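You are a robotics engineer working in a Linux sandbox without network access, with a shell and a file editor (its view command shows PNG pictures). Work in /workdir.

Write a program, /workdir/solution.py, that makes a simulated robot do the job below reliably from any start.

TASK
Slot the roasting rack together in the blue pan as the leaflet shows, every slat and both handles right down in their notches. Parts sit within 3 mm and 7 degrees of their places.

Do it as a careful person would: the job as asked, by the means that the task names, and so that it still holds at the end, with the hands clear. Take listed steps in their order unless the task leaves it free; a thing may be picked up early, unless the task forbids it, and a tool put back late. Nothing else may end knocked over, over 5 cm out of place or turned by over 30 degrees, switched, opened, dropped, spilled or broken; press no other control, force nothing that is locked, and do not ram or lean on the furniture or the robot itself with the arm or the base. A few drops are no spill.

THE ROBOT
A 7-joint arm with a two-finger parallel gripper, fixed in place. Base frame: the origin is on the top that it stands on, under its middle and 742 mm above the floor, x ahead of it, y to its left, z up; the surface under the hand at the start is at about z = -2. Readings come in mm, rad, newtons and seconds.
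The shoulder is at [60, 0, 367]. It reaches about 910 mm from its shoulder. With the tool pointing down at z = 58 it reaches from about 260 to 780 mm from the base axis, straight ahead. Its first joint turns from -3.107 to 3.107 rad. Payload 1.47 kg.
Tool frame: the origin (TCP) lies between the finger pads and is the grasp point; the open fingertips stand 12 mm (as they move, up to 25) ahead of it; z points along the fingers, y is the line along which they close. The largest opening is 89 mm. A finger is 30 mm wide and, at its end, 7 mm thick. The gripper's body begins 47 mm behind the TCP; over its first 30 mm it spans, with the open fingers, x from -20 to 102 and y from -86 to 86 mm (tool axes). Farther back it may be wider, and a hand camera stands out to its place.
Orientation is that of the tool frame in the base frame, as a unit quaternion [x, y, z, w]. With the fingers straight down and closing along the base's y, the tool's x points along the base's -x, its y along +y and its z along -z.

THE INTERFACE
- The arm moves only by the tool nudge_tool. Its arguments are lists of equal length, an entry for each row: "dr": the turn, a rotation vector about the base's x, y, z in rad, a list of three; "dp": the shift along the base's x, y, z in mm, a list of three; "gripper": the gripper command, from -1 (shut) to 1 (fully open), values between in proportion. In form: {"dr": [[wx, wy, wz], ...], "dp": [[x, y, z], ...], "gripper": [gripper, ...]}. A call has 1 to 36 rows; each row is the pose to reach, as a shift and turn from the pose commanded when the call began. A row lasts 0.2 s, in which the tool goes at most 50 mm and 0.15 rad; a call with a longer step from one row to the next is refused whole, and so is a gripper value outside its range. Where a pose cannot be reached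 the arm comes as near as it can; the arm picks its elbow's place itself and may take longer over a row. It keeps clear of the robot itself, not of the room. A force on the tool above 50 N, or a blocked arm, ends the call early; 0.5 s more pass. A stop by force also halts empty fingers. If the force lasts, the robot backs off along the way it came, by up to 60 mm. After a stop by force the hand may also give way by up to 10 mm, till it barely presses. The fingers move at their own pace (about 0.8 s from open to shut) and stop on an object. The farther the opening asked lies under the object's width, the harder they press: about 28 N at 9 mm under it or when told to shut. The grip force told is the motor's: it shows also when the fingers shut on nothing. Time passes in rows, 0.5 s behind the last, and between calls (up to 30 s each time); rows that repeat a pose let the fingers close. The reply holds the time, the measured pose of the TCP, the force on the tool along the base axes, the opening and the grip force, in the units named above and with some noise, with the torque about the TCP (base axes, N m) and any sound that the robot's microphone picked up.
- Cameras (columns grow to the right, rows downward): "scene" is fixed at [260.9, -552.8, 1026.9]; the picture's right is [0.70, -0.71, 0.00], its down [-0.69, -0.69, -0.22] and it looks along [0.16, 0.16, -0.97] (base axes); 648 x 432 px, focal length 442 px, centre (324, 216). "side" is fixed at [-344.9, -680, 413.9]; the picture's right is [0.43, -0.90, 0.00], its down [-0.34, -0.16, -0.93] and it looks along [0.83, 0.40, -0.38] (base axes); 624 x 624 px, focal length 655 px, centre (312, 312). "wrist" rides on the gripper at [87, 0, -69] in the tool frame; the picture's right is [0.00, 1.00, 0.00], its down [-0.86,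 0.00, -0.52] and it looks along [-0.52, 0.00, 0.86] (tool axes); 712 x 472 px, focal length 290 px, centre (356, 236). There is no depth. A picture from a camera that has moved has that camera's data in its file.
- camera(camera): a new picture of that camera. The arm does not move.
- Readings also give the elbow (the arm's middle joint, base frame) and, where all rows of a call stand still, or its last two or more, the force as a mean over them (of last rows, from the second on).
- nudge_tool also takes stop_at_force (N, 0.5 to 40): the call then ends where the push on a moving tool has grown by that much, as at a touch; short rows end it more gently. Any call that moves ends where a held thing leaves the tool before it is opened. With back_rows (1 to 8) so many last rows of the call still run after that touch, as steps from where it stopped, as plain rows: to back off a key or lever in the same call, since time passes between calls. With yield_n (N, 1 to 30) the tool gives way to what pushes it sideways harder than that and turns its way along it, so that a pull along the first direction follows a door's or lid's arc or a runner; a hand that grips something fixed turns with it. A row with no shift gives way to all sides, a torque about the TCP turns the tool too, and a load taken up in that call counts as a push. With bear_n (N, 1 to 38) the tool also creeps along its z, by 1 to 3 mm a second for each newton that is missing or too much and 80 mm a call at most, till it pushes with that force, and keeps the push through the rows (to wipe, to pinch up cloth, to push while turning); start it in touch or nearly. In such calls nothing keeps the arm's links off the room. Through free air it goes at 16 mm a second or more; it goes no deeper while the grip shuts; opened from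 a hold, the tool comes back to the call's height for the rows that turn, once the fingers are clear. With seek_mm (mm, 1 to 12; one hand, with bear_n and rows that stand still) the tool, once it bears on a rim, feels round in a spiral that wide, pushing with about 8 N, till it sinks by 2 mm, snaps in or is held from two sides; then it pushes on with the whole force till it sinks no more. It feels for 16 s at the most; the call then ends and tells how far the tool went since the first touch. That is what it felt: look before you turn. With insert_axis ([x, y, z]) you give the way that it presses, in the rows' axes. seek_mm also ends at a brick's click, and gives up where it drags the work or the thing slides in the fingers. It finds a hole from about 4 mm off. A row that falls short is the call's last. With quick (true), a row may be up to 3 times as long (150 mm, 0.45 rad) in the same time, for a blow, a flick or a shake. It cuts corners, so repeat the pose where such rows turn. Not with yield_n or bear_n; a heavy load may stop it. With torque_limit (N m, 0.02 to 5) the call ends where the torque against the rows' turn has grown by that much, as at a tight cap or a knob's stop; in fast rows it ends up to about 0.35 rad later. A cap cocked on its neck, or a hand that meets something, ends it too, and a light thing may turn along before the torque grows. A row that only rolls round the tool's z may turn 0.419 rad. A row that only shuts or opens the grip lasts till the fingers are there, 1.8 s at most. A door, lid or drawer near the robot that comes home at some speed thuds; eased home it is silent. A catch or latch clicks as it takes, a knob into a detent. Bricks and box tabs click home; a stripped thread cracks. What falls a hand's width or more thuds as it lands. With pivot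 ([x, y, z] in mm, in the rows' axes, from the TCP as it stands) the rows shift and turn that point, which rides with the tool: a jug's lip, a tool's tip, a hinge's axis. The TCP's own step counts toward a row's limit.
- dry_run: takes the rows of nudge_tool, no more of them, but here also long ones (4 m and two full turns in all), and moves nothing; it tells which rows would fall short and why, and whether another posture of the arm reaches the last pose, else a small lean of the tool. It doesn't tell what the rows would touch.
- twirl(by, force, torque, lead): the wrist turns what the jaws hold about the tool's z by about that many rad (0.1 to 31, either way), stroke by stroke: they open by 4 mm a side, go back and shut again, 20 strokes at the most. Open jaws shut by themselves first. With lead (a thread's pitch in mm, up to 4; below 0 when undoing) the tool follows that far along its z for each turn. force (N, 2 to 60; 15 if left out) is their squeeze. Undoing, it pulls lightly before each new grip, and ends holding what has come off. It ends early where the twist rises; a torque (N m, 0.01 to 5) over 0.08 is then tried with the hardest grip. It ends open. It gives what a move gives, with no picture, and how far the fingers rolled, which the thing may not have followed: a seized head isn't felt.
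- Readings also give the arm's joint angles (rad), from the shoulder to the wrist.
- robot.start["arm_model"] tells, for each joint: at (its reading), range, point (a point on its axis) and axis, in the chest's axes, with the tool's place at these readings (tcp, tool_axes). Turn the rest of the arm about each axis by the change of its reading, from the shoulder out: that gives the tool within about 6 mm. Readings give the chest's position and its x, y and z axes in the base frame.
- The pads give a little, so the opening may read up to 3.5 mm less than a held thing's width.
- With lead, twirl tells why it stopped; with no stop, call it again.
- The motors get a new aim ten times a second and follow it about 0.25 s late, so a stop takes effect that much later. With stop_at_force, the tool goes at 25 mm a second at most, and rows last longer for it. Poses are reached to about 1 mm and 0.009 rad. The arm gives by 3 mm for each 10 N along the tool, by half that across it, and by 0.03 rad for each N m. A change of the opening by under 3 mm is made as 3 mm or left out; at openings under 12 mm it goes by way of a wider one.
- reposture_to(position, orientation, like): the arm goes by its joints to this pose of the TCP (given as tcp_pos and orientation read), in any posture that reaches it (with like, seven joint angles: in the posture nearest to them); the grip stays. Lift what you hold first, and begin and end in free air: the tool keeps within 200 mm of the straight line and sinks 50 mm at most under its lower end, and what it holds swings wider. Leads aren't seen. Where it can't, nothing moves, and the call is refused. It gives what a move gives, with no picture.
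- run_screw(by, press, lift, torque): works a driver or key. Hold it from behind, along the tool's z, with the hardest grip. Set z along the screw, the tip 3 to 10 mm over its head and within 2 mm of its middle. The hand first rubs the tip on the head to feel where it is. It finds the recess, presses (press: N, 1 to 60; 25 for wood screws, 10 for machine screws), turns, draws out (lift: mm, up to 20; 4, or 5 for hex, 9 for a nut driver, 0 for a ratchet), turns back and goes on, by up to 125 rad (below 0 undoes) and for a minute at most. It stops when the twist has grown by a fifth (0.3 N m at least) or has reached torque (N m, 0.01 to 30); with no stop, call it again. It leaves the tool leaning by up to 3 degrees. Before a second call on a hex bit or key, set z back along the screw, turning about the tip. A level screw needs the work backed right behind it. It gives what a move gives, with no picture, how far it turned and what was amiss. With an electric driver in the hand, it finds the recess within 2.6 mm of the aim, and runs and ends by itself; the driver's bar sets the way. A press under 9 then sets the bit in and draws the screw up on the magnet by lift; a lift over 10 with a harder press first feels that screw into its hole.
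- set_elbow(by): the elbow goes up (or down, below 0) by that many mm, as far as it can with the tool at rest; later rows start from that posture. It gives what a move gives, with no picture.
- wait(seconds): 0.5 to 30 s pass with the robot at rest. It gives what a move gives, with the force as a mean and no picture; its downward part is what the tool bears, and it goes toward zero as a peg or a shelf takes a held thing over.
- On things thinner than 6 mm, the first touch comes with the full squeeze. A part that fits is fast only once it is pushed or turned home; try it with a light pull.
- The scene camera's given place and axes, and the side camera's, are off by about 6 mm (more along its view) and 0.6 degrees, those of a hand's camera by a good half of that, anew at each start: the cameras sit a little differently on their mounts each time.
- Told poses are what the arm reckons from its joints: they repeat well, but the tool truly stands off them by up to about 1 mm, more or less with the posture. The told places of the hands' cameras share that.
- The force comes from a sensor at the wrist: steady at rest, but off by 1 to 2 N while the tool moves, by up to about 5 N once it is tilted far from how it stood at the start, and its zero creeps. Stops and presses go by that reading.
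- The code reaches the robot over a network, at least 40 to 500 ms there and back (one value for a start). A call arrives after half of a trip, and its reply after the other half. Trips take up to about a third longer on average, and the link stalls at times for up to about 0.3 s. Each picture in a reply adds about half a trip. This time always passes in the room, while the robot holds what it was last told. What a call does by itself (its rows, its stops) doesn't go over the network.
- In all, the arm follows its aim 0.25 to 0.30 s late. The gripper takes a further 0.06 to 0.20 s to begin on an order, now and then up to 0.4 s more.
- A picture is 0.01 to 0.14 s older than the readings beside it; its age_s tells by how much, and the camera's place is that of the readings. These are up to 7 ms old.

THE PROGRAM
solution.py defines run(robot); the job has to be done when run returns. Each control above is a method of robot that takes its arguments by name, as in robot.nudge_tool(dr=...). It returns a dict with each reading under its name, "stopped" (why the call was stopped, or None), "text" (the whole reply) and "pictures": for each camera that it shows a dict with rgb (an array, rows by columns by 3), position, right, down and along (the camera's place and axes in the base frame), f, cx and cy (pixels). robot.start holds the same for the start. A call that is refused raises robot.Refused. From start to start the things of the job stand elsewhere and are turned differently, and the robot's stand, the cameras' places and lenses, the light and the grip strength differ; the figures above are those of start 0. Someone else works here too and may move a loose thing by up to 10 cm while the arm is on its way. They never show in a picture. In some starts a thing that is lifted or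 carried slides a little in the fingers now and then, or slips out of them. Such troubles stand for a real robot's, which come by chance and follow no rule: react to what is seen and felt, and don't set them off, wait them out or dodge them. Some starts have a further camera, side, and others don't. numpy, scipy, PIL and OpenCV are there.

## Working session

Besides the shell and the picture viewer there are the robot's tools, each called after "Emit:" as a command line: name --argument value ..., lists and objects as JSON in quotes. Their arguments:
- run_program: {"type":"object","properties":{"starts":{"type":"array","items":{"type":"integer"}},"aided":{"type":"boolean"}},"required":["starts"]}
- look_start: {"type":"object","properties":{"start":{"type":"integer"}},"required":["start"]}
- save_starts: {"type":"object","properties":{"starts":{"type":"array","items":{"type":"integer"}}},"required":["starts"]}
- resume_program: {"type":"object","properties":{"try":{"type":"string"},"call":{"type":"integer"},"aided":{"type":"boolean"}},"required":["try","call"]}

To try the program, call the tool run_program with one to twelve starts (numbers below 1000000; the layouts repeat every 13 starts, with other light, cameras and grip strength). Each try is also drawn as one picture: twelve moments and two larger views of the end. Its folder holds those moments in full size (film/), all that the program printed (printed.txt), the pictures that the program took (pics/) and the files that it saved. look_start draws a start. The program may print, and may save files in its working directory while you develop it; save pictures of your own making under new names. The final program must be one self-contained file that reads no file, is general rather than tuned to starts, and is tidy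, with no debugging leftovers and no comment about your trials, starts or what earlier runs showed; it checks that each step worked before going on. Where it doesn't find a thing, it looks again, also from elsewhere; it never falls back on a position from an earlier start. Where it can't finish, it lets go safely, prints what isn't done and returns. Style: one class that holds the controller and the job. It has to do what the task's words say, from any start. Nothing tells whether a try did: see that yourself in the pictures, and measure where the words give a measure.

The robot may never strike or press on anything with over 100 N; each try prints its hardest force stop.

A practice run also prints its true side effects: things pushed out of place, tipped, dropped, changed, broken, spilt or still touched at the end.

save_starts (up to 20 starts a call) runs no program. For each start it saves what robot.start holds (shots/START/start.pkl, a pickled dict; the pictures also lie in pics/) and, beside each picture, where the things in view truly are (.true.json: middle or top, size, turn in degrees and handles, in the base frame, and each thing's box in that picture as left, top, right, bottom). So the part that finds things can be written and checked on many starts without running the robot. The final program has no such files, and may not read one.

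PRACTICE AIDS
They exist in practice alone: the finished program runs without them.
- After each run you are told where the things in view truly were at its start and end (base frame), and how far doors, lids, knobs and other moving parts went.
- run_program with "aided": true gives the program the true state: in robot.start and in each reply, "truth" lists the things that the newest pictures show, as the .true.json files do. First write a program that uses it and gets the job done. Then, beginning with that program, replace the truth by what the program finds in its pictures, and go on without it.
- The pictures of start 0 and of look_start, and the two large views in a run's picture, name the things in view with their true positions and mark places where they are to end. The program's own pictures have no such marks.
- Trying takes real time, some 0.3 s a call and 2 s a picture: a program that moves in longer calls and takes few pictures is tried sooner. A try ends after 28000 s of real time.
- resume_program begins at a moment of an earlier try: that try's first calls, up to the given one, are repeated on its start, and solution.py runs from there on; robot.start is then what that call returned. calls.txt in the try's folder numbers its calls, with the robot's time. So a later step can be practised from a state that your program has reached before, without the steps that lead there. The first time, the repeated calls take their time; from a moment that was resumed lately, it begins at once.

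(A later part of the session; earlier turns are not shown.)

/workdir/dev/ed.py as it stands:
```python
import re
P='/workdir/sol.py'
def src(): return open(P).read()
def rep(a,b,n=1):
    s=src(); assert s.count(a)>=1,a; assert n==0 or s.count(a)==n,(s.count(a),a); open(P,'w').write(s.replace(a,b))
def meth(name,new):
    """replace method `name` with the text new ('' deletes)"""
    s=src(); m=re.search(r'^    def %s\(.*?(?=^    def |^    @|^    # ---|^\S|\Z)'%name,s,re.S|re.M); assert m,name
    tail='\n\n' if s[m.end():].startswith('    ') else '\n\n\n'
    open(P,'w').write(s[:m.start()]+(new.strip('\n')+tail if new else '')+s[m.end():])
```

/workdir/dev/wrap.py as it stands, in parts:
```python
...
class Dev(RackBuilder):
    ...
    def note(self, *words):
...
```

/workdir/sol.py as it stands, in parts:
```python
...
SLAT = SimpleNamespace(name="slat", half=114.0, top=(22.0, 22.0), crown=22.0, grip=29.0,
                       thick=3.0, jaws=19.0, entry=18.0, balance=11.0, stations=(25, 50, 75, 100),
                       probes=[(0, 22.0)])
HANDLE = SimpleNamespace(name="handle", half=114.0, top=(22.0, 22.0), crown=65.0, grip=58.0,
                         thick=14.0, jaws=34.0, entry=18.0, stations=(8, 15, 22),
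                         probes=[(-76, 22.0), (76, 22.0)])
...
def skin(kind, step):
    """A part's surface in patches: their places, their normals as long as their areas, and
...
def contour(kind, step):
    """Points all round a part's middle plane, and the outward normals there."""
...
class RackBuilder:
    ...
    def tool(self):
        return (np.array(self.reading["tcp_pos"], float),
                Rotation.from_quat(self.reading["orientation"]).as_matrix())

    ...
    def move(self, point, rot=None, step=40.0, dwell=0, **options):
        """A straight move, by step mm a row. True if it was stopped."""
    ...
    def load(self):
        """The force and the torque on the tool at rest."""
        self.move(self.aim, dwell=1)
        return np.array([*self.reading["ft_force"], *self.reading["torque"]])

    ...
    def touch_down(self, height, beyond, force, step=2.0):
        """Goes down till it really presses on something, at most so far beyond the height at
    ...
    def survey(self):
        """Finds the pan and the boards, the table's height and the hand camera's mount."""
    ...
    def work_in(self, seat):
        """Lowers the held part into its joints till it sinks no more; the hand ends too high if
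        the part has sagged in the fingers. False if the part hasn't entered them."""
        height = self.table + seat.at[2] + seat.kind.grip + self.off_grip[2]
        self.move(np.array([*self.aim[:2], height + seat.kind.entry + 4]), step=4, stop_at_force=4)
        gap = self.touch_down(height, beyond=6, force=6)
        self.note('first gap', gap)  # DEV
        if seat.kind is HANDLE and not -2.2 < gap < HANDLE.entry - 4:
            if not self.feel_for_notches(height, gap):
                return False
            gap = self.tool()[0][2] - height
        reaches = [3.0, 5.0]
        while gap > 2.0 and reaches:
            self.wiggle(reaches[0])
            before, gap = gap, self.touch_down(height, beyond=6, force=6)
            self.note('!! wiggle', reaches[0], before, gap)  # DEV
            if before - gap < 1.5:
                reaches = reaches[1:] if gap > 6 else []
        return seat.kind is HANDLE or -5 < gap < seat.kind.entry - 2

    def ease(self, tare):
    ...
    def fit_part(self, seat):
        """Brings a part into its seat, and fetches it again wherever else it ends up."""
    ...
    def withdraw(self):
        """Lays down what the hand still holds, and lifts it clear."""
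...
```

```bash
cd /workdir && sed -n 1400,1900p sol.py
```

```text
                part.origin = part.origin + part.rot[:, 2] * BAR_HEIGHT
                part.rot = part.rot * [1, -1, -1]
        return part if scores[0] > 2000 and outlined > 0.6 else None

    def search(self, kind):
        """Looks for a stray part from all sides: where it was last, then on the pan and boards."""
        self.jaws = MAX_OPENING
        for near in self.loose[::-1] + [thing.pose for thing in self.things]:
            point = within([*near[:2], self.table + 165], EASY_REACH[0], farthest(165))
            views = []
            first = 1 if lean_and_twist(self.aim, self.aim_rot)[1] > 0 else -1
            for twist in first * np.linspace(2.2, -2.2, 4):
                self.travel(point, upright(bearing(point) - twist), height=0.0)
                views.append(self.look())
            for thing in self.things:
                if np.linalg.norm((thing.pose - near)[:2]) < 260:
                    if not self.find_again(thing, *views) or (thing is self.pan
                                                              and not self.fit_rim(views)):
                        self.inspect(thing)
            part = self.locate(kind, views, near)
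            if part:
                middle = part.origin + part.rot[:, 2] * kind.crown / 2
                self.loose[-1] = pose_along(middle, part.rot[:, 0])
                return part
        raise Unfinished("a fallen %s is not to be found" % kind.name)

    # ---------------------------------------------------------------- picking a fallen part up

    def holders(self):
        """The blocks on the boards and the sockets in the pan, two for each part."""
        holders = [SimpleNamespace(pose=shifted(board.pose, [0, slot.y, 0]), floor=BOARD_TOP,
                                   height=board.block_height, span=(BLOCK_AT - 7, BLOCK_AT + 7),
                                   empty=not slot.kind)
                   for board in self.things[1:] for slot in board.slots]
        return holders + [SimpleNamespace(pose=shifted(self.pan.pose, [*seat.at[:2], seat.yaw]),
                                          floor=PAN_FLOOR, height=PLATE.entry, span=(85.0, 114.0),
                                          empty=not seat.done) for seat in self.seats[:2]]

    def lanes(self, kind):
        """The strips of bare floor on which a part can lie flat."""
        if kind is PLATE:
            return [SimpleNamespace(pose=self.pan.pose + [0, 0, np.pi / 2], floor=PAN_FLOOR)]
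        slots = self.plate_board.slots
        return [SimpleNamespace(pose=shifted(self.plate_board.pose, [0, (a.y + b.y) / 2, 0]),
                                floor=BOARD_TOP)
                for a, b in zip(slots, slots[1:]) if not (a.kind or b.kind)]

    def obstacles(self, part=None):
        """Points on the pan's rim, the boards' edges, the holders and the standing parts; with
        a part, only those near the line that it lies along."""
        points = [self.world(self.pan.pose, outline(np.subtract(RIM_HALF, inset), 80)[0]
                             + UP * RIM_HEIGHT) for inset in (0, 5)]
        points += [self.world(board.pose, outline(board.half, 70)[0] + UP * (BOARD_TOP - 3.6))
                   for board in self.things[1:]]
        points += [self.world(pose, skin(kind, 4.0)[0] + UP * foot)
                   for kind, pose, foot in self.standing_parts()]
        for holder in self.holders():
            tops = grid(np.outer((-1, 1), np.linspace(*holder.span, 4)).ravel(),
                        np.linspace(-HOLDER_HALF, HOLDER_HALF, 4), holder.floor + holder.height)
            points.append(self.world(holder.pose, tops.reshape(-1, 3)))
        points = np.vstack(points)
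        if part is None:
            return points
        return points[np.linalg.norm((points - part.origin) @ part.rot[:, 1:], axis=1) < 150]

    def height_over_floor(self, points):
        """How far points are above the table, the board or the pan's floor beneath them."""
        heights = points[..., 2] - self.table
        for thing in self.things:
            inside = (np.abs(relative(thing.pose, points)[..., :2]) < thing.half).all(-1)
            heights = heights - inside * (PAN_FLOOR if thing is self.pan else BOARD_TOP)
        return heights

    def way_to_floor(self, point, rot, opening):
        """How far the hand can go ahead till a fingertip meets the floor."""
        tips = grid((-15, 15), np.outer((-1, 1), opening / 2 + np.array([0, 7])).ravel(),
                    fingertip(opening)).reshape(-1, 3)
        return self.height_over_floor(point + tips @ rot.T).min() / -rot[2, 2]

    def crowding(self, point, rot):
        """A cost for the bulk of the hand being over things that aren't known."""
        bulges = np.array([[102, 0, -60], [-75, 0, -90], [0, 80, -70], [0, -80, -70]])
        return 0.2 * np.clip(-self.room(point + bulges @ rot.T), 0, 60).max()

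    @staticmethod
    def tool_axes_along(part, leans, pitches=(0.0,)):
        """Orientations of the tool with its x axis along a part, and how much each is tilted."""
        for ahead in (part.rot[:, 0], -part.rot[:, 0]):
            across = np.cross(-UP, ahead) / np.hypot(*ahead[:2])
            rot = np.column_stack([ahead, across, np.cross(ahead, across)])
            for lean, pitch in product(leans, pitches):
                yield rot @ turn([lean, pitch, 0]), np.hypot(lean, pitch)

    @staticmethod
    def section(part, along, rot):
        """A cut through a part as the tool meets it: its middle, its width, how far past the
        middle the fingertips must and may go, and a cost for what shutting them will do."""
        kind, rise = part.kind, part.rot[:, 2] @ rot
        if kind is HANDLE:
            middle = part.origin + part.rot @ [along, 0, RED_HEIGHT]
            return middle, kind.thick, 4.0, FINGERTIP, 10 * np.arccos(-rise[2])
        height = np.interp(abs(along) + 15, (0, kind.half), kind.top)
        middle = part.origin + part.rot @ [along, 0, height / 2]
        _, width, depth = np.abs(rise) * (height - kind.thick)
        slope = np.degrees(np.arcsin(np.clip(-rise[2], -1, 1)))
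        cost = np.interp(slope, (-60, -40, -20, -12, -8, 12, 25, 40, 60, 90),
                         (30, 40, 55, 40, 12, 10, 25, 15, 3, 0))
        cost *= 2 if kind is PLATE and slope < 0 else 1
        if abs(slope) < 52:
            return middle, width + kind.thick, depth / 2 - 1, depth / 2 + 6, cost
        deepest = kind.crown + FINGERTIP - kind.grip - 1.5
        return middle, width + kind.thick, 6 - depth / 2, deepest - depth / 2, cost

    def heights_of(self, part):
        """How high a stray part's outline is above the table."""
        return contour(part.kind, 10.0)[0] @ part.rot[2] + part.origin[2] - self.table

    def plan_grasp(self, part, obstacles, margin=0.5):
        """The best way to take a stray part, by its middle if possible, with the hand keeping
        that far off the obstacles. None if there is none."""
        kind, plans = part.kind, []
        leeways = [(4, 4), (4, 1.5), (1.5, 4), (1.5, 1.5)] + [(8, 8)] * (kind is HANDLE)
        stations = [0.0]
        if kind is not PLATE or self.heights_of(part).max() > BOARD_TOP:
            stations += [side * station for station in kind.stations for side in (1, -1)]
        for rot, lean in self.tool_axes_along(part, (0, 0.08, -0.08, 0.25, -0.25, 0.45, -0.45)):
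            rise = part.rot[:, 2] @ rot
            roll = np.arctan2(-rise[1], -rise[2])
            later = min(cost for cost, _ in self.walls(roll)) if kind is HANDLE else 0
            flat = kind is PLATE and abs(rise[2]) < 0.3
            for along, (left, right) in product(stations, leeways):
                middle, width, least, most, cost = self.section(part, along, rot)
                cost += later + 40 * lean + 0.3 * abs(along) + 40 * (abs(along) > 30)
                cost += np.interp(left + right, (3, 8, 16), (15, 0, -4))
                jaws = max(width + left + right, 12.5)
                aside = np.sign(left - right) * ((jaws - width) / 2 - min(left, right))
                point = middle + rot @ [0, aside, -fingertip(jaws)]
                floor = self.way_to_floor(point, rot, jaws)
                for depth in np.unique(np.minimum([least + 3, (least + most) / 2, most], floor)):
                    goal, spare = point + depth * rot[:, 2], depth - least
                    room = clearance(goal, rot, jaws, obstacles, width * flat) if spare >= 0 else -9
                    if room > margin:
                        plans.append(SimpleNamespace(
                            point=goal, rot=rot, jaws=jaws, roll=roll, middle=middle,
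                            along=along * np.sign(rot[:, 0] @ part.rot[:, 0]),
                            by_end=abs(along) > 30, spare=spare, grounded=depth == floor,
                            cost=cost + strain(goal, rot) + self.crowding(goal, rot)
                            + 6 * max(0, 3 - room) + 12 * max(0, 2 - spare) + (most - depth) / 2))
        return min((plan for plan in plans if plan.cost < np.inf), key=lambda plan: plan.cost,
                   default=None)

    def seize(self, part, grasp, obstacles):
        """Shuts the fingers on a stray part and lifts it out. False if that doesn't work."""
        kind, down = part.kind, grasp.rot[:, 2]
        self.note('seize', grasp.point, np.degrees(lean_and_twist(grasp.point, grasp.rot)[0]), grasp.jaws, grasp.along, np.degrees(grasp.roll), grasp.spare, grasp.cost)  # DEV
        self.jaws = grasp.jaws
        self.travel(grasp.point - 70 * down, grasp.rot, height=165.0)
        self.move(grasp.point - 35 * down, step=12)
        self.move(grasp.point + 3 * grasp.grounded * down, step=3, stop_at_force=4)
        self.note('down', (self.tool()[0] - grasp.point) @ grasp.rot, self.reading['ft_force'])  # DEV
        if (grasp.point - self.tool()[0]) @ down < grasp.spare + 1.5:
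            self.shut_at_floor()
            self.note('shut', self.reading['opening'], self.reading['ft_force'])  # DEV
            if self.grips(kind.thick, grasp.jaws - kind.thick):
                sunk = (grasp.middle - self.tool()[0]) @ down
                height = sunk + (RED_HEIGHT if kind is HANDLE else kind.crown / 2) - 2
                self.held, self.off_grip = kind, np.array([grasp.along, 0, height - kind.grip])
                start, lift = self.aim, 10 if kind is PLATE and grasp.by_end else 50
                if not (self.move(start + self.way_out(part, obstacles), step=4, stop_at_force=12)
                        or self.move(self.aim + UP * lift, step=5, stop_at_force=12)):
                    return True
                self.move(start, step=5, stop_at_force=20)
                self.forget_hold()
            self.set_jaws(grasp.jaws)
        self.move(self.aim - 70 * down, step=15)
        return False

    @staticmethod
    def way_out(part, obstacles):
        """A first lift that also draws a lying part from under whatever hangs over it."""
        if abs(part.rot[2, 2]) > 0.95:
            return UP * 12
        points = part.origin + contour(part.kind, 4.0)[0] @ part.rot.T
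        across = np.cross(UP, part.rot[:, 0])
        above = obstacles[:, None, 2] > points[:, 2] + 3

        def cost(shift):
            apart = (obstacles[:, None] - points - shift * across)[above, :2]
            return 0.1 * abs(shift) - np.linalg.norm(apart, axis=1).min(initial=4.0)

        return min((0, 5, -5, 10, -10, 16, -16), key=cost) * across + UP * 12

    def take_neighbour(self, part):
        """Takes, in place of a stray part, one of its kind that stands in the way."""
        kind, board = part.kind, self.board_of(part.kind)
        stray = part.origin + skin(kind, 4.0)[0] @ part.rot.T
        for slot in board.slots:
            pose = shifted(board.pose, [0, slot.y, 0])
            if slot.kind is not kind or np.abs(relative(pose, stray)[:, 1]).min() > kind.top[1]:
                continue
            self.vacate(slot, pose)
            other = SimpleNamespace(kind=kind, origin=self.world(pose, UP * BOARD_TOP),
                                    rot=turn(UP * pose[2]))
            obstacles = np.vstack([self.obstacles(other), stray])
            grasp = self.plan_grasp(other, obstacles, margin=-1.5)
            self.note('!! neighbour', grasp and grasp.cost)  # DEV
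            if grasp and not grasp.by_end and self.seize(other, grasp, obstacles):
                return grasp
            slot.kind = kind
            self.loose.pop()
        return None

    def pushes(self, part, way, obstacles):
        """Ways for shut fingers to push a part that far along: cost, start, end, orientation."""
        ahead = np.sign(way) * part.rot[:, 0] * [1, 1, 0]
        rots = self.tool_axes_along(part, (0, 0.2, -0.2), (0, 0.3, -0.3))
        for (rot, tilt), share, aside in product(rots, (0.1, 0.5, 0.9), (0, 5, -5)):
            behind = [-np.sign(way) * (part.kind.half + 24), 0, share * part.kind.top[1]]
            start = part.origin + part.rot @ behind + rot @ [0, aside, 7 - FINGERTIP]
            path = start + np.outer(np.linspace(0, abs(way) + 9, 4), ahead)
            path[:, 2] += max(0, *(1 - self.way_to_floor(point, rot, 0.0) for point in path))
            room = min(clearance(point, rot, 0.0, obstacles) for point in path)
            cost = (40 * tilt + abs(aside) + 8 * abs(share - 0.5) + 30 * max(0, 2 - room)
                    + max(strain(point, rot) for point in path) + self.crowding(start, rot))
            yield cost, path[0], path[-1], rot

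    def shove(self, part, obstacles):
        """Pushes a part along its length, so that an end comes free to be taken."""
        plans = []
        for way in (35, -35, 50, -50, 70, -70, 90, -90):
            ahead = part.rot[:, 0] * [1, 1, 0]
            moved = SimpleNamespace(kind=part.kind, origin=part.origin + way * ahead, rot=part.rot)
            grasp = self.plan_grasp(moved, obstacles)
            tip = moved.origin + np.sign(way) * part.kind.half * ahead
            if grasp:
                later = (grasp.cost + max(0, -self.room(tip[None])[0])
                         + np.linalg.norm(grasp.point - within(grasp.point, 290.0, 660.0)))
                plans += [(cost + later, *push)
                          for cost, *push in self.pushes(part, way, obstacles) if cost < np.inf]
        if not plans:
            raise Unfinished("the fingers cannot get at a fallen %s" % part.kind.name)
        _, start, end, rot = min(plans, key=lambda plan: plan[0])
        self.note('!! shove', (end - start) @ rot, _)  # DEV
        self.jaws = 0.0
        self.travel(start + UP * 70, rot, height=165.0)
        self.move(start, step=5, stop_at_force=5)
        self.move(self.aim + end - start, step=5, stop_at_force=10)
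        self.move(self.aim + 0.05 * (start - end))
        self.move(self.aim - 70 * rot[:, 2], step=15)

    def make_room(self, part):
        """Slides the pan and the boards away from a part that lies on the table among them."""
        row = (self.plate_board.pose - self.slat_board.pose) * [1, 1, 0]
        goals = []
        for thing in self.things:
            shift = 30 * np.sign((thing.pose - part.origin) @ row) * row / np.linalg.norm(row)
            rim = placed(thing.pose, outline(thing.half, 21)[0])
            if self.room(rim + shift).min() > -12:
                goals.append((thing, thing.pose + shift))
        self.rearrange(goals, 12.0)

    def hover_at(self, places, aside, alongs=(0, 10, -10, 24, -24)):
        """Carries the held part over the handiest of some places, that far toward the tool's y
        from its middle. Tells the place and where the tool is with its fingertips on the floor."""
        opening = self.reading["opening"] + 6
        obstacles, plans = self.obstacles(), []
        for place, flip, along in product(places, (0, np.pi), alongs):
            pose = place.pose + [0, 0, flip]
            point = self.world(pose, [self.off_grip[0] + along, -aside,
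                                      place.floor + fingertip(opening)])
            rot = upright(pose[2])
            room = min(clearance(point + share * aside * rot[:, 1], rot, opening, obstacles)
                       for share in (0, -1))
            tips = point + grid([0], (-opening / 2, opening / 2), fingertip(opening))[0] @ rot.T
            swing = np.linalg.norm(turn_between(self.aim_rot, rot))
            way = np.linalg.norm((point - self.aim)[:2])
            cost = (strain(point, rot) + 0.1 * way + 3 * swing + abs(along)
                    + 25 * max(0, 3 - room) + 12 * self.height_over_floor(tips).max())
            plans.append((cost, place, point, rot, way + 150 * swing > 110))
        cost, place, point, rot, far = min(plans, key=lambda plan: plan[0], default=[np.inf] * 5)
        if cost == np.inf:
            raise Unfinished("there is no place to lay a fallen %s down" % self.held.name)
        self.note('place', point, cost)  # DEV
        self.travel(np.array([*point[:2], max(self.aim[2], point[2] + 45)]), rot,
                    (far or self.held is not SLAT) * (self.headroom() + 45))
        return place, point

    def loosen(self, slack):
        self.forget_hold()
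        self.set_jaws(max(self.reading["opening"] + slack, 13.0))

    def lay_aside(self, roll=0.0):
        """Lays the held part on its side, where there is room to take it afresh. One end of a
        handle's red grip goes on a block, so that the fingers can reach well past it."""
        kind, topple = self.held, False
        if kind is HANDLE and abs(roll) > 0.5:
            _, point = self.hover_at(self.lanes(kind), -25 * np.sign(roll), (29, -29))
        elif self.grips(kind.thick):
            _, point = self.hover_at(self.lanes(kind), -kind.top[1] / 2 - 1.5)
            topple = True
        else:
            _, point = self.hover_at([holder for holder in self.holders() if holder.empty], 0.0)
        self.touch_down(point[2], beyond=3, force=4)
        self.loosen(6)
        if topple:
            self.move(np.array([*self.aim[:2], max(self.aim[2], point[2] + 0.6 * kind.crown)]))
            self.move(self.aim + 11 * self.aim_rot[:, 1], step=4, stop_at_force=10)
        self.move(self.aim + UP * 60, step=12)

    def tug(self, side):
        """Drags a plate by one end, with its foot to that side, onto the nearest free place. It
        is too heavy to be lifted like this."""
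        places = [holder for holder in self.holders()[:-2] if holder.empty] + self.lanes(PLATE)
        place = min(places, key=lambda place: np.linalg.norm((place.pose - self.loose[-1])[:2]))
        yaw = place.pose[2] + np.pi * (heading(place.pose[2]) @ self.aim_rot[:, 0] < 0)
        goal = self.world([*place.pose[:2], yaw],
                          [self.off_grip[0], 5 * side, place.floor + FINGERTIP + 55])
        if not self.move(self.aim + (goal - self.aim) * [0.25, 0.25, 1], step=4, stop_at_force=8):
            self.move(goal, upright(yaw), step=4, stop_at_force=6)
        self.note('!! tug', self.reading['opening'], self.reading['ft_force'], goal - self.aim)  # DEV
        self.touch_down(goal[2], beyond=45, force=3)
        self.loosen(6)
        self.move(self.aim + UP * 60, step=12)

    def stand_up(self, side):
        """Stands a part up that is held by its edges, with its foot to that side. It is laid on
        a holder, taken again with the fingertips right down, and let tip over the holder's
        shoulder. Then one finger pushes its foot under it while the other closes in."""
        kind, along = self.held, self.off_grip[0]
        tipping = 1.19 * kind.balance - kind.crown / 2
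        holders = [h for h in self.holders() if h.empty and h.height >= kind.crown / 4]
        holder, point = self.hover_at(holders, side * (HOLDER_HALF + tipping))
        across = side * self.aim_rot[:, 1]
        self.move(self.aim - (0.19 * kind.balance + 7) * across)
        self.touch_down(point[2], beyond=4, force=4)
        self.loosen(5)
        point[2] += self.touch_down(point[2], beyond=4, force=4)
        self.move(np.array([*self.aim[:2], point[2] + 1.0]))
        self.set_jaws(0.0)
        self.note('regrip', self.reading['opening'], self.reading['ft_force'])  # DEV
        if self.grips(kind.crown):
            self.move(point + UP * 1.5, step=3)
            self.loosen(3.5)
            self.move(self.aim + 3 * across)
            self.move(self.aim - UP * 2.5, step=1.5)
            slopes = np.radians([48, 55, 68, 78, 85])
            behind = holder.height / np.tan(slopes)
            overhang = np.maximum(kind.crown * np.cos(slopes) - behind, 3) + 3
            for near, far in zip(behind[1:] + kind.thick, overhang):
                jaws = max(near + far, 12.5)
                self.move(point - UP * 0.5 + (near - jaws / 2 - tipping) * across, step=2)
                self.set_jaws(jaws)
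            self.jaws = 0.0
            self.move(point + (1 - tipping) * across, dwell=3)
        self.note('flipped', self.reading['opening'], self.reading['ft_force'])  # DEV
        if self.grips(kind.thick):
            self.held, self.off_grip = kind, np.array([along, 0, FINGERTIP - kind.grip - 1])
            self.move(self.aim + 3 * across + UP * 5, step=3)
        else:
            self.loosen(6)
        self.move(self.aim + UP * 55, step=8)

    def walls(self, roll):
        """The poses beside the plates' free ends against which a handle can be turned back
        from that roll in the fingers, each with its cost."""
        walls = []
        for seat in self.seats[-2:]:
            side = np.sign(seat.at[1])
            pose = shifted(self.pan.pose, [9, side * (PLATE.half + 1.5), np.pi * (side * roll < 0)])
            if not seat.done:
                cost = strain(self.world(pose, UP * 110), upright(pose[2]))
                walls.append((min(cost + 10, 100) * (abs(roll) > MAX_ROLL), pose))
        return walls

    def right_handle(self, roll):
        """Swings a handle that is held by its red grip till it hangs straight down: its lower
        edge rests against the plates' ends while the hand goes over it in an arc. The red grip
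        rolls toward the fingertips on the way."""
        _, pose = min(self.walls(roll), key=lambda wall: wall[0])
        side, lean = np.sign(roll), np.clip(abs(roll) - 0.9, 0, 0.6)

        def station(share, push):
            angle = share * (abs(roll) - lean)
            rot = upright(pose[2]) @ turn([side * share * lean, 0, 0])
            red = self.world(pose, [self.off_grip[0], side * (RED_HEIGHT * np.sin(angle) - push),
                                    52 + RED_HEIGHT * np.cos(angle)])
            return red - self.off_grip[2] * rot[:, 2], rot

        point, rot = station(1.0, -8.0)
        self.travel(point + UP * 40, rot, self.headroom() + 80)
        self.move(point, step=5, stop_at_force=8)
        for share in np.linspace(1, 0, int(abs(roll) / 0.15) + 2):
            self.move(*station(share, 2.0), step=4, stop_at_force=12)
            self.note('arc', share, self.reading['ft_force'], self.reading['torque'] @ self.aim_rot)  # DEV
        self.move(*station(0.0, -4.0))
        self.off_grip[2] += 4 * abs(roll)
        self.move(self.aim + UP * 50, step=12)

    def set_upright(self, grasp):
        """Gets a part that was seized upright in the hand, or lays it down for a better hold."""
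        kind, roll = self.held, grasp.roll
        if kind is PLATE and grasp.by_end:
            self.tug(np.sign(roll))
        elif kind is not HANDLE:
            if grasp.by_end or (self.grips(kind.thick) and abs(roll) > np.pi / 2):
                self.note('!! aside')  # DEV
                self.lay_aside()
            elif not self.grips(kind.thick):
                self.stand_up(np.sign(roll))
        elif abs(roll) <= MAX_ROLL:
            self.off_grip[1] = (RED_HEIGHT - 8) * np.sin(roll)
        elif abs(roll) < min(1.9, (FINGERTIP - self.off_grip[2] - 5.5) / 7):
            self.right_handle(roll)
        else:
            self.note('!! prop')  # DEV
            self.lay_aside(roll)

    def on_table(self, part):
        """Whether a stray part touches the table."""
        in_pan = (np.abs(relative(self.pan.pose, part.origin)[:2]) < RIM_HALF).all()
        return self.heights_of(part).min() < 7 and not in_pan

    def retrieve(self, kind):
        """Gets a stray part back into the hand, upright."""
        widened = misses = 0
        for _ in range(18):
            part = self.search(kind)
            obstacles = self.obstacles(part)
            grasp = self.plan_grasp(part, obstacles, 0.5 + 1.5 * misses) if misses < 3 else None
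            awkward = not grasp or grasp.by_end
            instead = awkward and self.take_neighbour(part)
            if instead:
                self.set_upright(instead)
            elif (widened < (2 if grasp else 5) and self.on_table(part)
                  and (awkward or misses or grasp.cost > 42)):
                widened, misses = widened + 1, 0
                self.note('!! room')  # DEV
                self.make_room(part)
            elif not grasp:
                misses = 0
                self.shove(part, obstacles)
            elif self.seize(part, grasp, obstacles):
                misses = 0
                self.set_upright(grasp)
            else:
                misses += 1
                self.note('!! missed')  # DEV
            if self.held:
                return
        raise Unfinished("a fallen %s could not be picked up" % kind.name)

    # ---------------------------------------------------------------- the job

    def build(self):
        self.survey()
        self.bring_into_reach()
        for seat in self.seats:
            self.fit_part(seat)
        self.put_back()
        for seat in self.seats[-2:]:
            self.straighten(seat)

    def put_back(self):
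        """Undoes the sliding of the pan and the boards."""
        for _ in range(2):
            self.rearrange([(thing, thing.pose - thing.slid) for thing in self.things
                            if thing.slid.any()], 12.0)

    def withdraw(self):
        """Lays down what the hand still holds, and lifts it clear."""
        with suppress(Unfinished, self.robot.Refused):
            if self.held:
                self.lay_aside()
        with suppress(Unfinished, self.robot.Refused):
            if self.held:
                self.touch_down(self.table + FINGERTIP, beyond=0, force=4)
                self.loosen(10)
        with suppress(Unfinished, self.robot.Refused):
            self.move(np.array([*self.aim[:2], max(self.aim[2], self.table + CARRY_HEIGHT)]))

    def run(self):
        try:
            self.build()
            print("The rack is slotted together.")
        except (Unfinished, self.robot.Refused) as trouble:
            missing = [seat.kind.name for seat in self.seats if not seat.done]
            print("Not done: %s. Still to go in: %s." % (trouble, ", ".join(missing) or "nothing"))
            self.withdraw()
            with suppress(Unfinished, self.robot.Refused):
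                self.put_back()
        self.withdraw()
        for thing in self.things:
            if np.linalg.norm(thing.slid[:2]) > 30:
                print("Not done: the %s is not back in its place." % thing.name)


def run(robot):
    RackBuilder(robot).run()
```

```bash
cd /workdir && cat > dev/p.py <<'EOF'
from ed import *
rep('''        return seat.kind is HANDLE or -5 < gap < seat.kind.entry - 2
''','''        return seat.kind is HANDLE or (gap > -5 and (gap < seat.kind.entry - 2 or self.caught()))

    def caught(self):
        """Whether the held part, lifted a little, is kept from going sideways by its joints."""
        depth, across, pushes = self.tool()[0][2], self.aim_rot[:, 1], []
        middle = np.array([*self.aim[:2], depth + 3.0])
        self.move(middle)
        for side in (1, -1):
            self.move(middle + 2.0 * side * across, step=2)
            pushes.append(self.load()[:3] @ across)
        self.move(middle)
        self.touch_down(depth, beyond=3, force=6)
        self.note('!! caught', pushes)  # DEV
        return pushes[1] - pushes[0] > 3.0
''')
rep('''        """How high a stray part's outline is above the table."""
        return contour(part.kind, 10.0)[0] @ part.rot[2] + part.origin[2] - self.table
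''','''        """How high a stray part's surface is above the table."""
        return skin(part.kind, 4.0)[0] @ part.rot[2] + part.origin[2] - self.table
''')
rep('''        except (Unfinished, self.robot.Refused) as trouble:
            missing''','''        except (Unfinished, ValueError, self.robot.Refused) as trouble:
            missing''')
EOF
cd dev && python3 p.py; cd ..; cat dev/mk.py dev/one.py dev/two.py; cat dev/wrap.py; dev/lg runs/034_start62 2>/dev/null | head -60
```

```text
"""python3 dev/mk.py [run_dir call]... [extra.py]: builds solution.py = sol.py + wrapper"""
import os,sys,pickle,base64,zlib
s=open('/workdir/sol.py').read()+open('/workdir/dev/wrap.py').read()
a=sys.argv[1:]
extra=[x for x in a if x.endswith('.py')]; a=[x for x in a if not x.endswith('.py')]
blobs=[]
for run,call in zip(a[::2],a[1::2]):
    run=run if run.startswith('runs/') else 'runs/'+run
    st=dict(pickle.load(open(run+'/states.pkl','rb')))
    st.update({x['call']:x['state'] for x in pickle.load(open(run+'/shots.pkl','rb')) if x['call'] not in st})
    d=pickle.loads(st[int(call)])
    if os.path.exists(run+'/room.pkl'): d['room_map']=pickle.load(open(run+'/room.pkl','rb')).clip(-60,40).round().astype('int8')
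    blobs.append(base64.b64encode(zlib.compress(pickle.dumps(d))))
if blobs: s=s.replace('RESUME = None','RESUME = %r'%blobs)
for x in extra: s+='\n'+open(x).read()
open('/workdir/solution.py','w').write(s)
compile(s,'solution.py','exec')
def ENTRY(d):
    d.survey()
    d.fit_part([s for s in d.seats if not s.done][0])
    d.withdraw()
def ENTRY(d):
    d.survey()
    todo=[s for s in d.seats if not s.done]
    d.fit_part(todo[0])
    if d.loose: d.fit_part(todo[1])
    d.withdraw()


# ======================= development wrapper =======================
import pickle, sys, time, traceback, base64, zlib, copy
np.set_printoptions(suppress=True, precision=2, linewidth=200)
RESUME = None
_print = print
def print(*a):
    if not str(a[0]).startswith('Looking'): _print(*a)
ENTRY = None


class Dev(RackBuilder):
    def __init__(self, robot):
        self.log, self.shots, self.states, self.calls = [], [], [], 0
        outer = self
        self.truths = []

        class Spy:
            start, Refused = robot.start, robot.Refused

            def __getattr__(self, name):
                def call(**k):
                    outer.calls += 1
                    r = getattr(robot, name)(**k)
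                    outer.last_reply = r
                    outer.watch(r)
                    return r
                return call
        spy = Spy()
        if 'wrist' not in spy.start['pictures']:
            spy.start = {**spy.start, **spy.camera(camera='wrist')}
        super().__init__(spy)
        self.t0 = time.process_time()

    def note(self, *words):
        def f(w):
            if isinstance(w, (float, np.floating)):
                return '%.2f' % w
            if isinstance(w, (list, tuple)):
                return '[' + ' '.join(f(x) for x in w) + ']'
            if isinstance(w, np.ndarray):
                return f(w.tolist())
            return str(w)
        self.log.append('%4d %6.1f ' % (self.calls, self.reading.get('clock', 0)) + ' '.join(f(w) for w in words))
        with open('log.txt', 'a') as o:
            o.write(self.log[-1] + '\n')

    def watch(self, r):
        if r.get('stopped') and 'as asked' not in r['stopped']:
            self.note('STOP', r['stopped'][:110])
        T = r.get('truth')
        if not T or 'tcp_pos' not in r:
            return
        self.truths.append((self.calls, r['tcp_pos'], r['orientation'], r['opening'], r['ft_force'], r['torque'], T))
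        if not getattr(self, 'held', None):
            self.rel = None
        else:
            tcp = np.array(r['tcp_pos']); rot = Rotation.from_quat(r['orientation']).as_matrix()
            c = [t for t in T if t['name'].endswith(self.held.name)]
            if c:
                t = min(c, key=lambda t: np.linalg.norm((np.array(t['centre']) - tcp) @ rot * [.3, 1, 1]))
                rel = np.array([*((np.array(t['centre']) - tcp) @ rot), t['tilt']])
                old = self.__dict__.get("rel")
                if old is None or np.abs(rel - old).max() > 1.6:
                    self.rel = rel
                    self.note('TRUE in hand' if old is None else 'TRUE SHIFT', rel, r['opening'])

    def truly(self, seat):
        T = self.truths[-1][-1] if self.truths else None
        pans = [t for t in T or [] if 'pan' in t['name']]
        if pans:
            want = self.world(self.pan.pose, seat.at + UP * {'plate': 33, 'slat': 11, 'handle': 32.5}[seat.kind.name])
            t = min([t for t in T if 'tilt' in t], key=lambda t: np.linalg.norm(t['centre'] - want))
            self.note('TRUE seat', (t['centre'] - want) @ turn(UP * (self.pan.pose[2] + seat.yaw)), t['tilt'], 'pan', pans[0]['centre'][:2] - self.pan.pose[:2])

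    def state(self):
        skip = ('robot', 'log', 'shots', 'states', 'calls', 'last_reply', 'reading', 'surveys', 't0', 'room_map', 'truths')
        return pickle.dumps({k: v for k, v in self.__dict__.items() if k not in skip and not callable(v)})

    def look(self, camera='wrist'):
        view = super().look(camera)
        r = self.last_reply
        pic = dict(r['pictures'][camera])
        pic['rgb'] = cv2.imencode('.png', np.asarray(pic['rgb']))[1]
        tag = sys._getframe(1).f_code.co_name
        self.note('LOOK', len(self.shots), tag, camera)
        self.shots.append(dict(tag=tag, cam=camera, pic=pic, last={k: v for k, v in self.reading.items() if k != 'pictures'},
                               truth=r.get('truth'), state=self.state(), call=self.calls))
        return view

    def fit_part(self, seat):
        if seat.done:
            return
        self.note('=== PART', [s is seat for s in self.seats].index(True), seat.kind.name)
        self.states.append((self.calls, self.state()))
        try:
            return super().fit_part(seat)
        finally:
            self.truly(seat)

    def search(self, kind):
        self.states.append((self.calls, self.state()))
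        self.note('--- SEARCH', kind.name)
        part = super().search(kind)
        T = self.truths[-1][-1] if self.truths else None
        if T:
            c = part.origin + part.rot[:, 2] * {'plate': 33, 'slat': 11, 'handle': 32.5}[kind.name]
            t = min([t for t in T if t['name'].endswith(kind.name)], key=lambda t: np.linalg.norm(t['centre'] - c))
            yaw = np.arctan2(part.rot[1, 0], part.rot[0, 0])
            self.note('TRUE part err', (c - t['centre']) @ turn(UP * yaw), 'yaw', (np.degrees(yaw) - t['yaw'] + 90) % 180 - 90, 'tilt', np.degrees(np.arccos(part.rot[2, 2])), t['tilt'], 'z', c[2] - self.table)
        return part

    def rearrange(self, *a, **k):
        self.note('=== REARRANGE')
        self.states.append((self.calls, self.state()))
        return super().rearrange(*a, **k)

    def restore(self, blob):
        self.__dict__.update(pickle.loads(blob))
        kinds = {k.name: k for k in (PLATE, SLAT, HANDLE)}
        for o in self.seats + self.slat_board.slots + self.plate_board.slots + [self]:
            for key, val in (vars(o).items() if o else ()):
                if getattr(val, 'name', None) in kinds:
                    setattr(o, key, kinds[val.name])

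    def survey(self):
        if RESUME is None:
            return super().survey()
        self.restore(min((zlib.decompress(base64.b64decode(b)) for b in RESUME), key=lambda b: np.linalg.norm(pickle.loads(b)['aim'] - self.aim)))
        self.room_map = self.room_map.astype(float) if self.room_map is not None else np.full((9, 9), 50.0)
        self.slat_board.block_height, self.plate_board.block_height = 8.0, 12.0
        if self.__dict__.pop('stray', False):
            self.loose = [self.last_seen]

    def bring_into_reach(self):
        if not self.loose:
            super().bring_into_reach()


def run(robot):
    d = Dev(robot)
    try:
        if ENTRY:
            ENTRY(d)
        else:
            d.run()
    except Exception:
        d.note(traceback.format_exc())
        print(traceback.format_exc()[-900:])
    print('calls', d.calls, 'clock', d.reading.get('clock'), 'cpu %.0f' % (time.process_time() - d.t0),
          '|', '; '.join(l[12:] for l in d.log if '!!' in l)[:700])
    pickle.dump(d.shots, open('shots.pkl', 'wb'))
    pickle.dump(d.states, open('states.pkl', 'wb'))
    pickle.dump(d.room_map, open('room.pkl', 'wb'))
    pickle.dump(d.truths, open('truths.pkl', 'wb'))
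```

```bash
cd /workdir && cat dev/lg; ls runs | tail -12; grep -n -E "PART|SEARCH|gap|wiggle|TRUE|DROP|slipped" runs/034_start62/log.txt | head -40
```

```text
#!/bin/bash
# dev/lg run [from to]: condensed log
grep -v -E "located|notches|LOOK| rim | find | strain |TRUE in hand" /workdir/runs/$1/log.txt | awk -v a=${2:-0} -v b=${3:-99999} '$1+0>=a && $1+0<=b' | sed -E 's/^ *([0-9]+) +[0-9.]+/\1/; s/-?0\.00\b/0/g; s/([0-9]{2}\.[0-9])[0-9]/\1/g; s/\.0+\b//g' | cut -c1-${W:-150}
032_start27
033_start25
034_start46
034_start52
034_start53
034_start54
034_start56
034_start57
034_start58
034_start60
034_start61
034_start62
50:  61  113.3 === PART 0 plate
55:  67  120.7 TRUE in hand [-0.97 0.53 35.20 1.00] 2.80
56:  69  124.7 TRUE SHIFT [-0.24 -0.38 36.80 4.00] 2.80
59:  71  128.7 TRUE SHIFT [0.32 0.48 37.30 6.00] 2.80
60:  74  134.2 first gap 35.70
61:  75  134.2 TRUE SHIFT [-0.60 0.25 37.00 4.00] 2.80
62:  76  141.4 TRUE SHIFT [-1.51 0.11 35.60 1.00] 2.80
63:  77  144.9 !! wiggle 3.00 35.70 24.60
64:  79  153.4 !! wiggle 3.00 24.60 24.20
65:  81  162.1 !! wiggle 5.00 24.20 23.90
66:  83  163.9 TRUE SHIFT [2.13 -0.67 39.10 13.00] 2.80
69:  87  167.5 TRUE SHIFT [1.98 -1.89 37.62 10.00] 2.80
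70:  88  170.2 first gap 42.30
71:  90  178.7 !! wiggle 3.00 42.30 42.00
72:  92  187.3 !! wiggle 5.00 42.00 41.90
82: 101  197.6 TRUE SHIFT [1.98 43.92 174.29 90.00] 0.00
83: 101  199.6 !! slipped plate
84: 101  199.6 --- SEARCH plate
97: 113  218.6 TRUE part err [0.30 0.71 -0.05] yaw 0.26 tilt 89.24 90 z 4.85
101: 120  247.9 TRUE in hand [-0.33 10.14 21.87 90.00] 45.60
105: 144  288.6 TRUE in hand [-0.47 -0.52 -8.70 0.00] 2.80
108: 152  303.1 first gap 1.60
111: 160  315.2 TRUE seat [-0.31 -0.53 -0.10] 0 pan [-0.55 -0.59]
112: 160  315.2 === PART 1 plate
117: 166  324.6 TRUE in hand [-0.65 -0.62 11.30 0.00] 2.80
121: 175  341.7 first gap -0.10
124: 182  352.3 TRUE seat [0.28 0.99 -0.10] 1 pan [-0.16 -0.77]
125: 182  352.3 === PART 2 slat
130: 188  361.9 TRUE in hand [-0.65 0.08 18.10 0.00] 2.80
133: 196  377.3 first gap -0.50
136: 203  386.7 TRUE seat [-0.10 -0.63 -0.10] 0 pan [-0.50 -0.60]
137: 203  386.7 === PART 3 slat
142: 209  395.1 TRUE in hand [-0.29 0.03 18.60 0.00] 2.80
145: 216  408.4 first gap 0.17
148: 223  418.2 TRUE seat [-0.42 -0.72 -0.53] 0 pan [-0.35 -0.52]
149: 223  418.2 === PART 4 slat
154: 229  426.4 TRUE in hand [-0.17 0.38 18.80 0.00] 2.80
157: 237  441.0 first gap 1.47
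160: 244  450.7 TRUE seat [-0.61 0.12 -0.53] 0 pan [-0.50 -0.73]
161: 244  450.7 === PART 5 slat
```

```bash
cd /workdir && grep -n -E "PART|SEARCH" runs/034_start57/log.txt | tail -8; python3 dev/mk.py 034_start62 61 034_start57 297 dev/one.py && echo ok
```

```text
153: 223  382.3 === PART 6 slat
165: 244  416.0 === PART 7 slat
177: 265  451.0 === PART 8 slat
189: 286  485.6 === PART 9 handle
200: 296  500.8 --- SEARCH handle
216: 313  544.3 --- SEARCH handle
232: 330  589.3 --- SEARCH handle
246: 345  632.7 --- SEARCH handleTraceback (most recent call last):
  File "/workdir/dev/mk.py", line 11, in <module>
    d=pickle.loads(st[int(call)])
                   ~~^^^^^^^^^^^
KeyError: 297
```

```bash
cd /workdir && python3 dev/mk.py 034_start62 61 034_start57 296 dev/one.py && echo ok; sed -n 60,63p runs/034_start62/calls.txt | cut -c1-150
```

```text
ok
60 113.3 s nudge_tool
61 113.5 s camera
62 115.0 s nudge_tool
63 115.2 s camera
```

Emit:
resume_program --try "034_start62" --call 61 --aided true

```text
start 62: the program ran to its end; ended at 248 s after 68 calls; force stops 1, the hardest at 50 N; side effects: none; picture: runs/035_start62/film.png
truly, at the start (base frame, mm): blue roasting pan middle [598.0, 47.0, 12.0], turned 135.0 degrees; notched plate middle [796.0, 293.0, 39.0], turned 143.0 degrees; notched plate middle [826.0, 333.0, 39.0], turned 143.0 degrees; red lifting handle middle [735.0, 213.0, 38.0], turned 143.0 degrees; steel slat middle [287.0, -218.0, 17.0], turned 136.0 degrees; steel slat middle [308.0, -196.0, 17.0], turned 136.0 degrees; steel slat middle [330.0, -173.0, 17.0], turned 136.0 degrees; steel slat middle [351.0, -151.0, 17.0], turned 136.0 degrees; steel slat middle [372.0, -128.0, 17.0], turned 136.0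 degrees; steel slat middle [394.0, -106.0, 17.0], turned 136.0 degrees; steel slat middle [415.0, -83.0, 17.0], turned 136.0 degrees; red lifting handle middle [765.0, 253.0, 38.0], turned 143.0 degrees; slat board middle [351.0, -151.0, 4.0], turned 46.0 degrees; rack leaflet middle [357.0, 310.0, 126.0], turned 35.0 degrees
truly, at the end (base frame, mm): blue roasting pan middle [525.0, -34.0, 12.0], turned 136.0 degrees; notched plate middle [457.0, 32.0, 31.0], turned -134.0 degrees; notched plate middle [710.0, 272.0, 39.0], turned 142.0 degrees; red lifting handle middle [614.0, 153.0, 38.0], turned 142.0 degrees; steel slat middle [245.0, -256.0, 17.0], turned 137.0 degrees; steel slat middle [266.0, -233.0, 17.0], turned 137.0 degrees; steel slat middle [287.0, -210.0, 17.0], turned 137.0 degrees; steel slat middle [307.0, -187.0, 17.0], turned 137.0 degrees; steel slat middle [329.0, -165.0, 17.0], turned 137.0 degrees; steel slat middle [351.0, -142.0, 17.0], turned 137.0 degrees; steel slat middle [372.0, -120.0, 17.0], turned 137.0 degrees; red lifting handle middle [646.0, 191.0, 38.0], turned 142.0 degrees; rack leaflet middle [357.0, 310.0, 126.0], turned 35.0 degrees; slat board middle [308.0, -188.0, 4.0], turned 47.0 degrees; plate board middle [663.0, 213.0, 6.0], turned 52.0 degrees
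calls 68 clock 247.5 cpu 18 | !! slipped plate
```

Emit:
resume_program --try "034_start57" --call 296 --aided true

```text
start 57: the program ran to its end; ended at 819 s after 149 calls; force stops 0; side effects: none; picture: runs/036_start57/film.png
truly, at the start (base frame, mm): blue roasting pan middle [486.0, -314.0, 18.0], turned -75.0 degrees; notched plate middle [794.0, -286.0, 45.0], turned 93.0 degrees; notched plate middle [843.0, -283.0, 45.0], turned 93.0 degrees; red lifting handle middle [694.0, -290.0, 44.0], turned 93.0 degrees; steel slat middle [66.0, -286.0, 23.0], turned 92.0 degrees; steel slat middle [97.0, -285.0, 23.0], turned 92.0 degrees; steel slat middle [128.0, -284.0, 23.0], turned 92.0 degrees; steel slat middle [159.0, -282.0, 23.0], turned 92.0 degrees; steel slat middle [190.0, -281.0, 23.0], turned 92.0 degrees; steel slat middle [221.0, -280.0, 23.0], turned 92.0 degrees; steel slat middle [252.0, -278.0, 23.0], turned 92.0 degrees; red lifting handle middle [744.0, -288.0, 44.0], turned 93.0 degrees; slat board middle [159.0, -282.0, 10.0], turned 2.0 degrees
truly, at the end (base frame, mm): blue roasting pan middle [341.0, -317.0, 18.0], turned -74.0 degrees; notched plate middle [313.0, -226.0, 37.0], turned -164.0 degrees; notched plate middle [368.0, -408.0, 37.0], turned -164.0 degrees; red lifting handle middle [249.0, -345.0, 83.0], turned 107.0 degrees; steel slat middle [409.0, -297.0, 56.0], turned 107.0 degrees; steel slat middle [272.0, -338.0, 55.0], turned 107.0 degrees; steel slat middle [387.0, -303.0, 50.0], turned 107.0 degrees; steel slat middle [295.0, -331.0, 50.0], turned 107.0 degrees; steel slat middle [364.0, -310.0, 44.0], turned 107.0 degrees; steel slat middle [318.0, -324.0, 44.0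], turned 107.0 degrees; steel slat middle [340.0, -317.0, 39.0], turned 106.0 degrees; red lifting handle middle [645.0, -252.0, 44.0], turned 94.0 degrees; slat board middle [48.0, -288.0, 10.0], turned 4.0 degrees
calls 149 clock 818.9 cpu 38 | !! room; !! prop; !! prop; !! wiggle 3.00 5.96 5.66
```

```bash
cd /workdir && dev/lg 035_start62; echo; dev/lg 036_start57 | grep -v -E " arc " | head -70
```

```text
0 === PART 0 plate
2 trace 1.25 0.90 -0.63 1.22 0 0.11
5 grip 3.10 [-0.10 -0.40 0] [0.34 0.06 0]
8 TRUE SHIFT [0.93 -1.24 36.2 11] 2.80
10 STOP stopped in row 2: the held thing left the tool; the commanded pose is now the measured one
10 TRUE SHIFT [17.8 28.2 71.2 90] 0
10 !! slipped plate
10 --- SEARCH plate
18 outlined 1.03
18 TRUE part err [0 0.22 0.22] yaw -0.35 tilt 90.1 90 z 22.1
18 seize [483.5 32.6 30.1] [9.80 -2.70 0] 53.2 0 -85.5 7 15.4
19 elbow [-0.38 0.32 0.37 2.47 0.17 0.34 -1.03]
20 elbow [-0.38 0.32 0.37 2.47 0.17 0.34 -1.03]
23 down [-0.10 -0.13 0.07] [0.30 -0.60 -0.30]
26 shut 45.1 [0.20 -0.50 -0.30]
28 place [580.9 -86 20.2] 16.2
29 TRUE SHIFT [-0.04 10.1 14.5 85] 45.1
37 regrip 45.1 [0.10 -0.20 0]
50 flipped 2.80 [-2.10 2 5.30]
58 STOP stopped in row 14: the force on the tool passed its limit at 50 N (the readings are from after the stop); the 
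59 first gap 1.70
66 pressed 0.10
67 TRUE seat [-0.18 0.32 -0.10] 0 pan [-0.51 -0.66]

1 === PART 9 handle
1 --- SEARCH handle
2 elbow [-0.12 0.56 -0.41 1.81 0.29 0.83 2.01]
7 elbow [-0.89 0.57 0.46 1.82 -0.33 0.83 -0.52]
10 elbow [-0.94 0.59 0.52 1.81 -0.37 0.85 -1.96]
11 elbow [-0.82 0.56 0.38 1.81 -0.27 0.83 -2.02]
13 outlined 1.28
13 TRUE part err [0.69 0.34 0.46] yaw 0.48 tilt 104 102 z 12.2
13 !! room
13 === REARRANGE
15 slide plate board [615.6 -255.2 80.2] [645.5 -251.3 80.2] [[0 0 0] 1.06] 14
19 hold 14 [-0.10 -0.20 -0.10]
21 slid 13.6 [-5.90 -0.90 6.10] [-0.10 0.15 0.03] [1.95 -2.38 -0.20]
22 relaxed [1.10 -0.70 0.10] [1.45 -2.28 -0.20]
27 elbow [-0.87 -0.37 -0.67 2.74 -0.35 0.73 0.26]
29 slide slat board [-15.9 -234.3 38.2] [-46.9 -235.2 38.2] [[0 0 0] 1.19] 14
33 hold 14 [-1.50 0.40 0.10]
35 slid 14 [0.50 0.10 0.10] [-0.04 -0.09 0.24] [-3.69 -0.44 -0.80]
36 relaxed [-0.90 1.20 -0.40] [-2.59 -0.34 -0.40]
42 slide pan [366.7 -313.7 62.2] [337.1 -317.3 62.2] [[0 0 0] 0.49] 3
46 hold 3.20 [-1.20 -0.30 0.60]
48 slid 2.80 [7.30 0.80 -0.40] [0.07 -0.14 0.04] [1.86 0.21 1.40]
49 relaxed [-0.40 -0.20 -0.40] [2.36 -0.09 0.20]
53 --- SEARCH handle
60 elbow [-1.09 0.50 0.62 1.98 -0.41 0.78 -1.92]
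61 elbow [-0.96 0.46 0.48 1.98 -0.30 0.76 -1.99]
63 outlined 1.24
63 TRUE part err [0.36 0.39 0.70] yaw 0.65 tilt 98.3 97 z 10.5
63 seize [509.4 -262.5 24.6] [-0.42 -0.06 0] 30 0 -98.3 2.70 33.9
64 elbow [-0.19 0.57 -0.33 2.04 0.32 0.57 0.69]
67 down [-0.49 0.15 -0.02] [-0.60 0.20 0.40]
68 shut 14 [-1.20 -0.10 1.20]
70 !! prop
70 place [696.6 -276.3 36.8] 50.1
75 --- SEARCH handle
82 elbow [-0.66 1.05 0.49 0.98 -0.45 1.20 -2.01]
84 outlined 1.31
84 TRUE part err [-0.47 0.89 0.69] yaw 0.77 tilt 83.5 84 z 28.4
84 seize [697.6 -276.9 41.9] [-0.04 0 0] 30 0 -83.5 10 28
87 down [-0.01 0.33 -0.56] [0 -0.40 1.40]
88 shut 13.6 [-1 -0.10 1.90]
90 !! prop
90 place [696.9 -278 36.8] 31.3
95 --- SEARCH handle
103 outlined 1.30
103 TRUE part err [-0.19 0.05 1.35] yaw 0.66 tilt 83.5 84 z 29.1
103 seize [697.8 -278.2 42.5] [-0.07 -0.01 0] 30 0 -83.5 10 28
106 down [0.72 -0.01 0.19] [-0.20 0.20 0]
107 shut 13.6 [0.30 0.10 0]
110 TRUE SHIFT [-0.55 -25.5 13.3 52] 13.6
110 elbow [-0.34 0.27 -0.65 2.45 -0.58 0.73 0.78]
111 elbow [-0.34 0.27 -0.65 2.45 -0.58 0.73 0.78]
115 TRUE SHIFT [-0.27 -25 17.4 49] 13.6
116 TRUE SHIFT [-0.93 -24.1 21 44] 13.6
117 TRUE SHIFT [-0.94 -22.1 26.2 38] 13.6
118 TRUE SHIFT [-0.89 -20.1 30.7 33] 13.6
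119 TRUE SHIFT [-0.76 -18 33.2 28] 13.6
120 TRUE SHIFT [-0.69 -14.1 37.1 21] 13.6
121 TRUE SHIFT [-1.24 -11.4 40.8 16] 14
122 TRUE SHIFT [-1.29 -8.07 42.8 10] 14
123 TRUE SHIFT [-1.52 -3.46 43.7 5] 14
124 TRUE SHIFT [-1.93 -0.61 45.1 2] 14
132 TRUE SHIFT [-1.66 -0.47 44.6 0] 14
133 first gap 5.96
135 !! wiggle 3 5.96 5.66
143 pressed -0.62
147 pressed -0.42
148 TRUE seat [-0.49 -0.37 0.58] 0 pan [0.67 -0.36]
```

```bash
cd /workdir && cat > dev/t_caught.py <<'EOF'
def ENTRY(d):
    d.survey()
    orig = d.work_in
    def work_in(seat):
        aim = d.aim.copy()
        d.move(aim + 6*d.aim_rot[:,1] + (5*d.aim_rot[:,0] if seat.kind is SLAT else 0))
        height = d.table + seat.at[2] + seat.kind.grip + d.off_grip[2]
        d.move(np.array([*d.aim[:2], height + seat.kind.entry + 8]), step=4, stop_at_force=4)
        gap = d.touch_down(height, 6, 6)
        d.note('TEST miss', gap, d.caught())
        d.move(np.array([*d.aim[:2], aim[2]]), step=10); d.move(aim)
        r = orig(seat)
        d.note('TEST in', d.caught())
        return r
    d.work_in = work_in
    for s in [s for s in d.seats if not s.done][:3]:
        d.fit_part(s)
    d.withdraw()
EOF
grep -m1 "PART 0" runs/034_start46/log.txt; python3 dev/mk.py 034_start46 $(grep -m1 "PART 0" runs/034_start46/log.txt | awk '{print $1}') dev/t_caught.py
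```

```text
  61  109.9 === PART 0 plate
```

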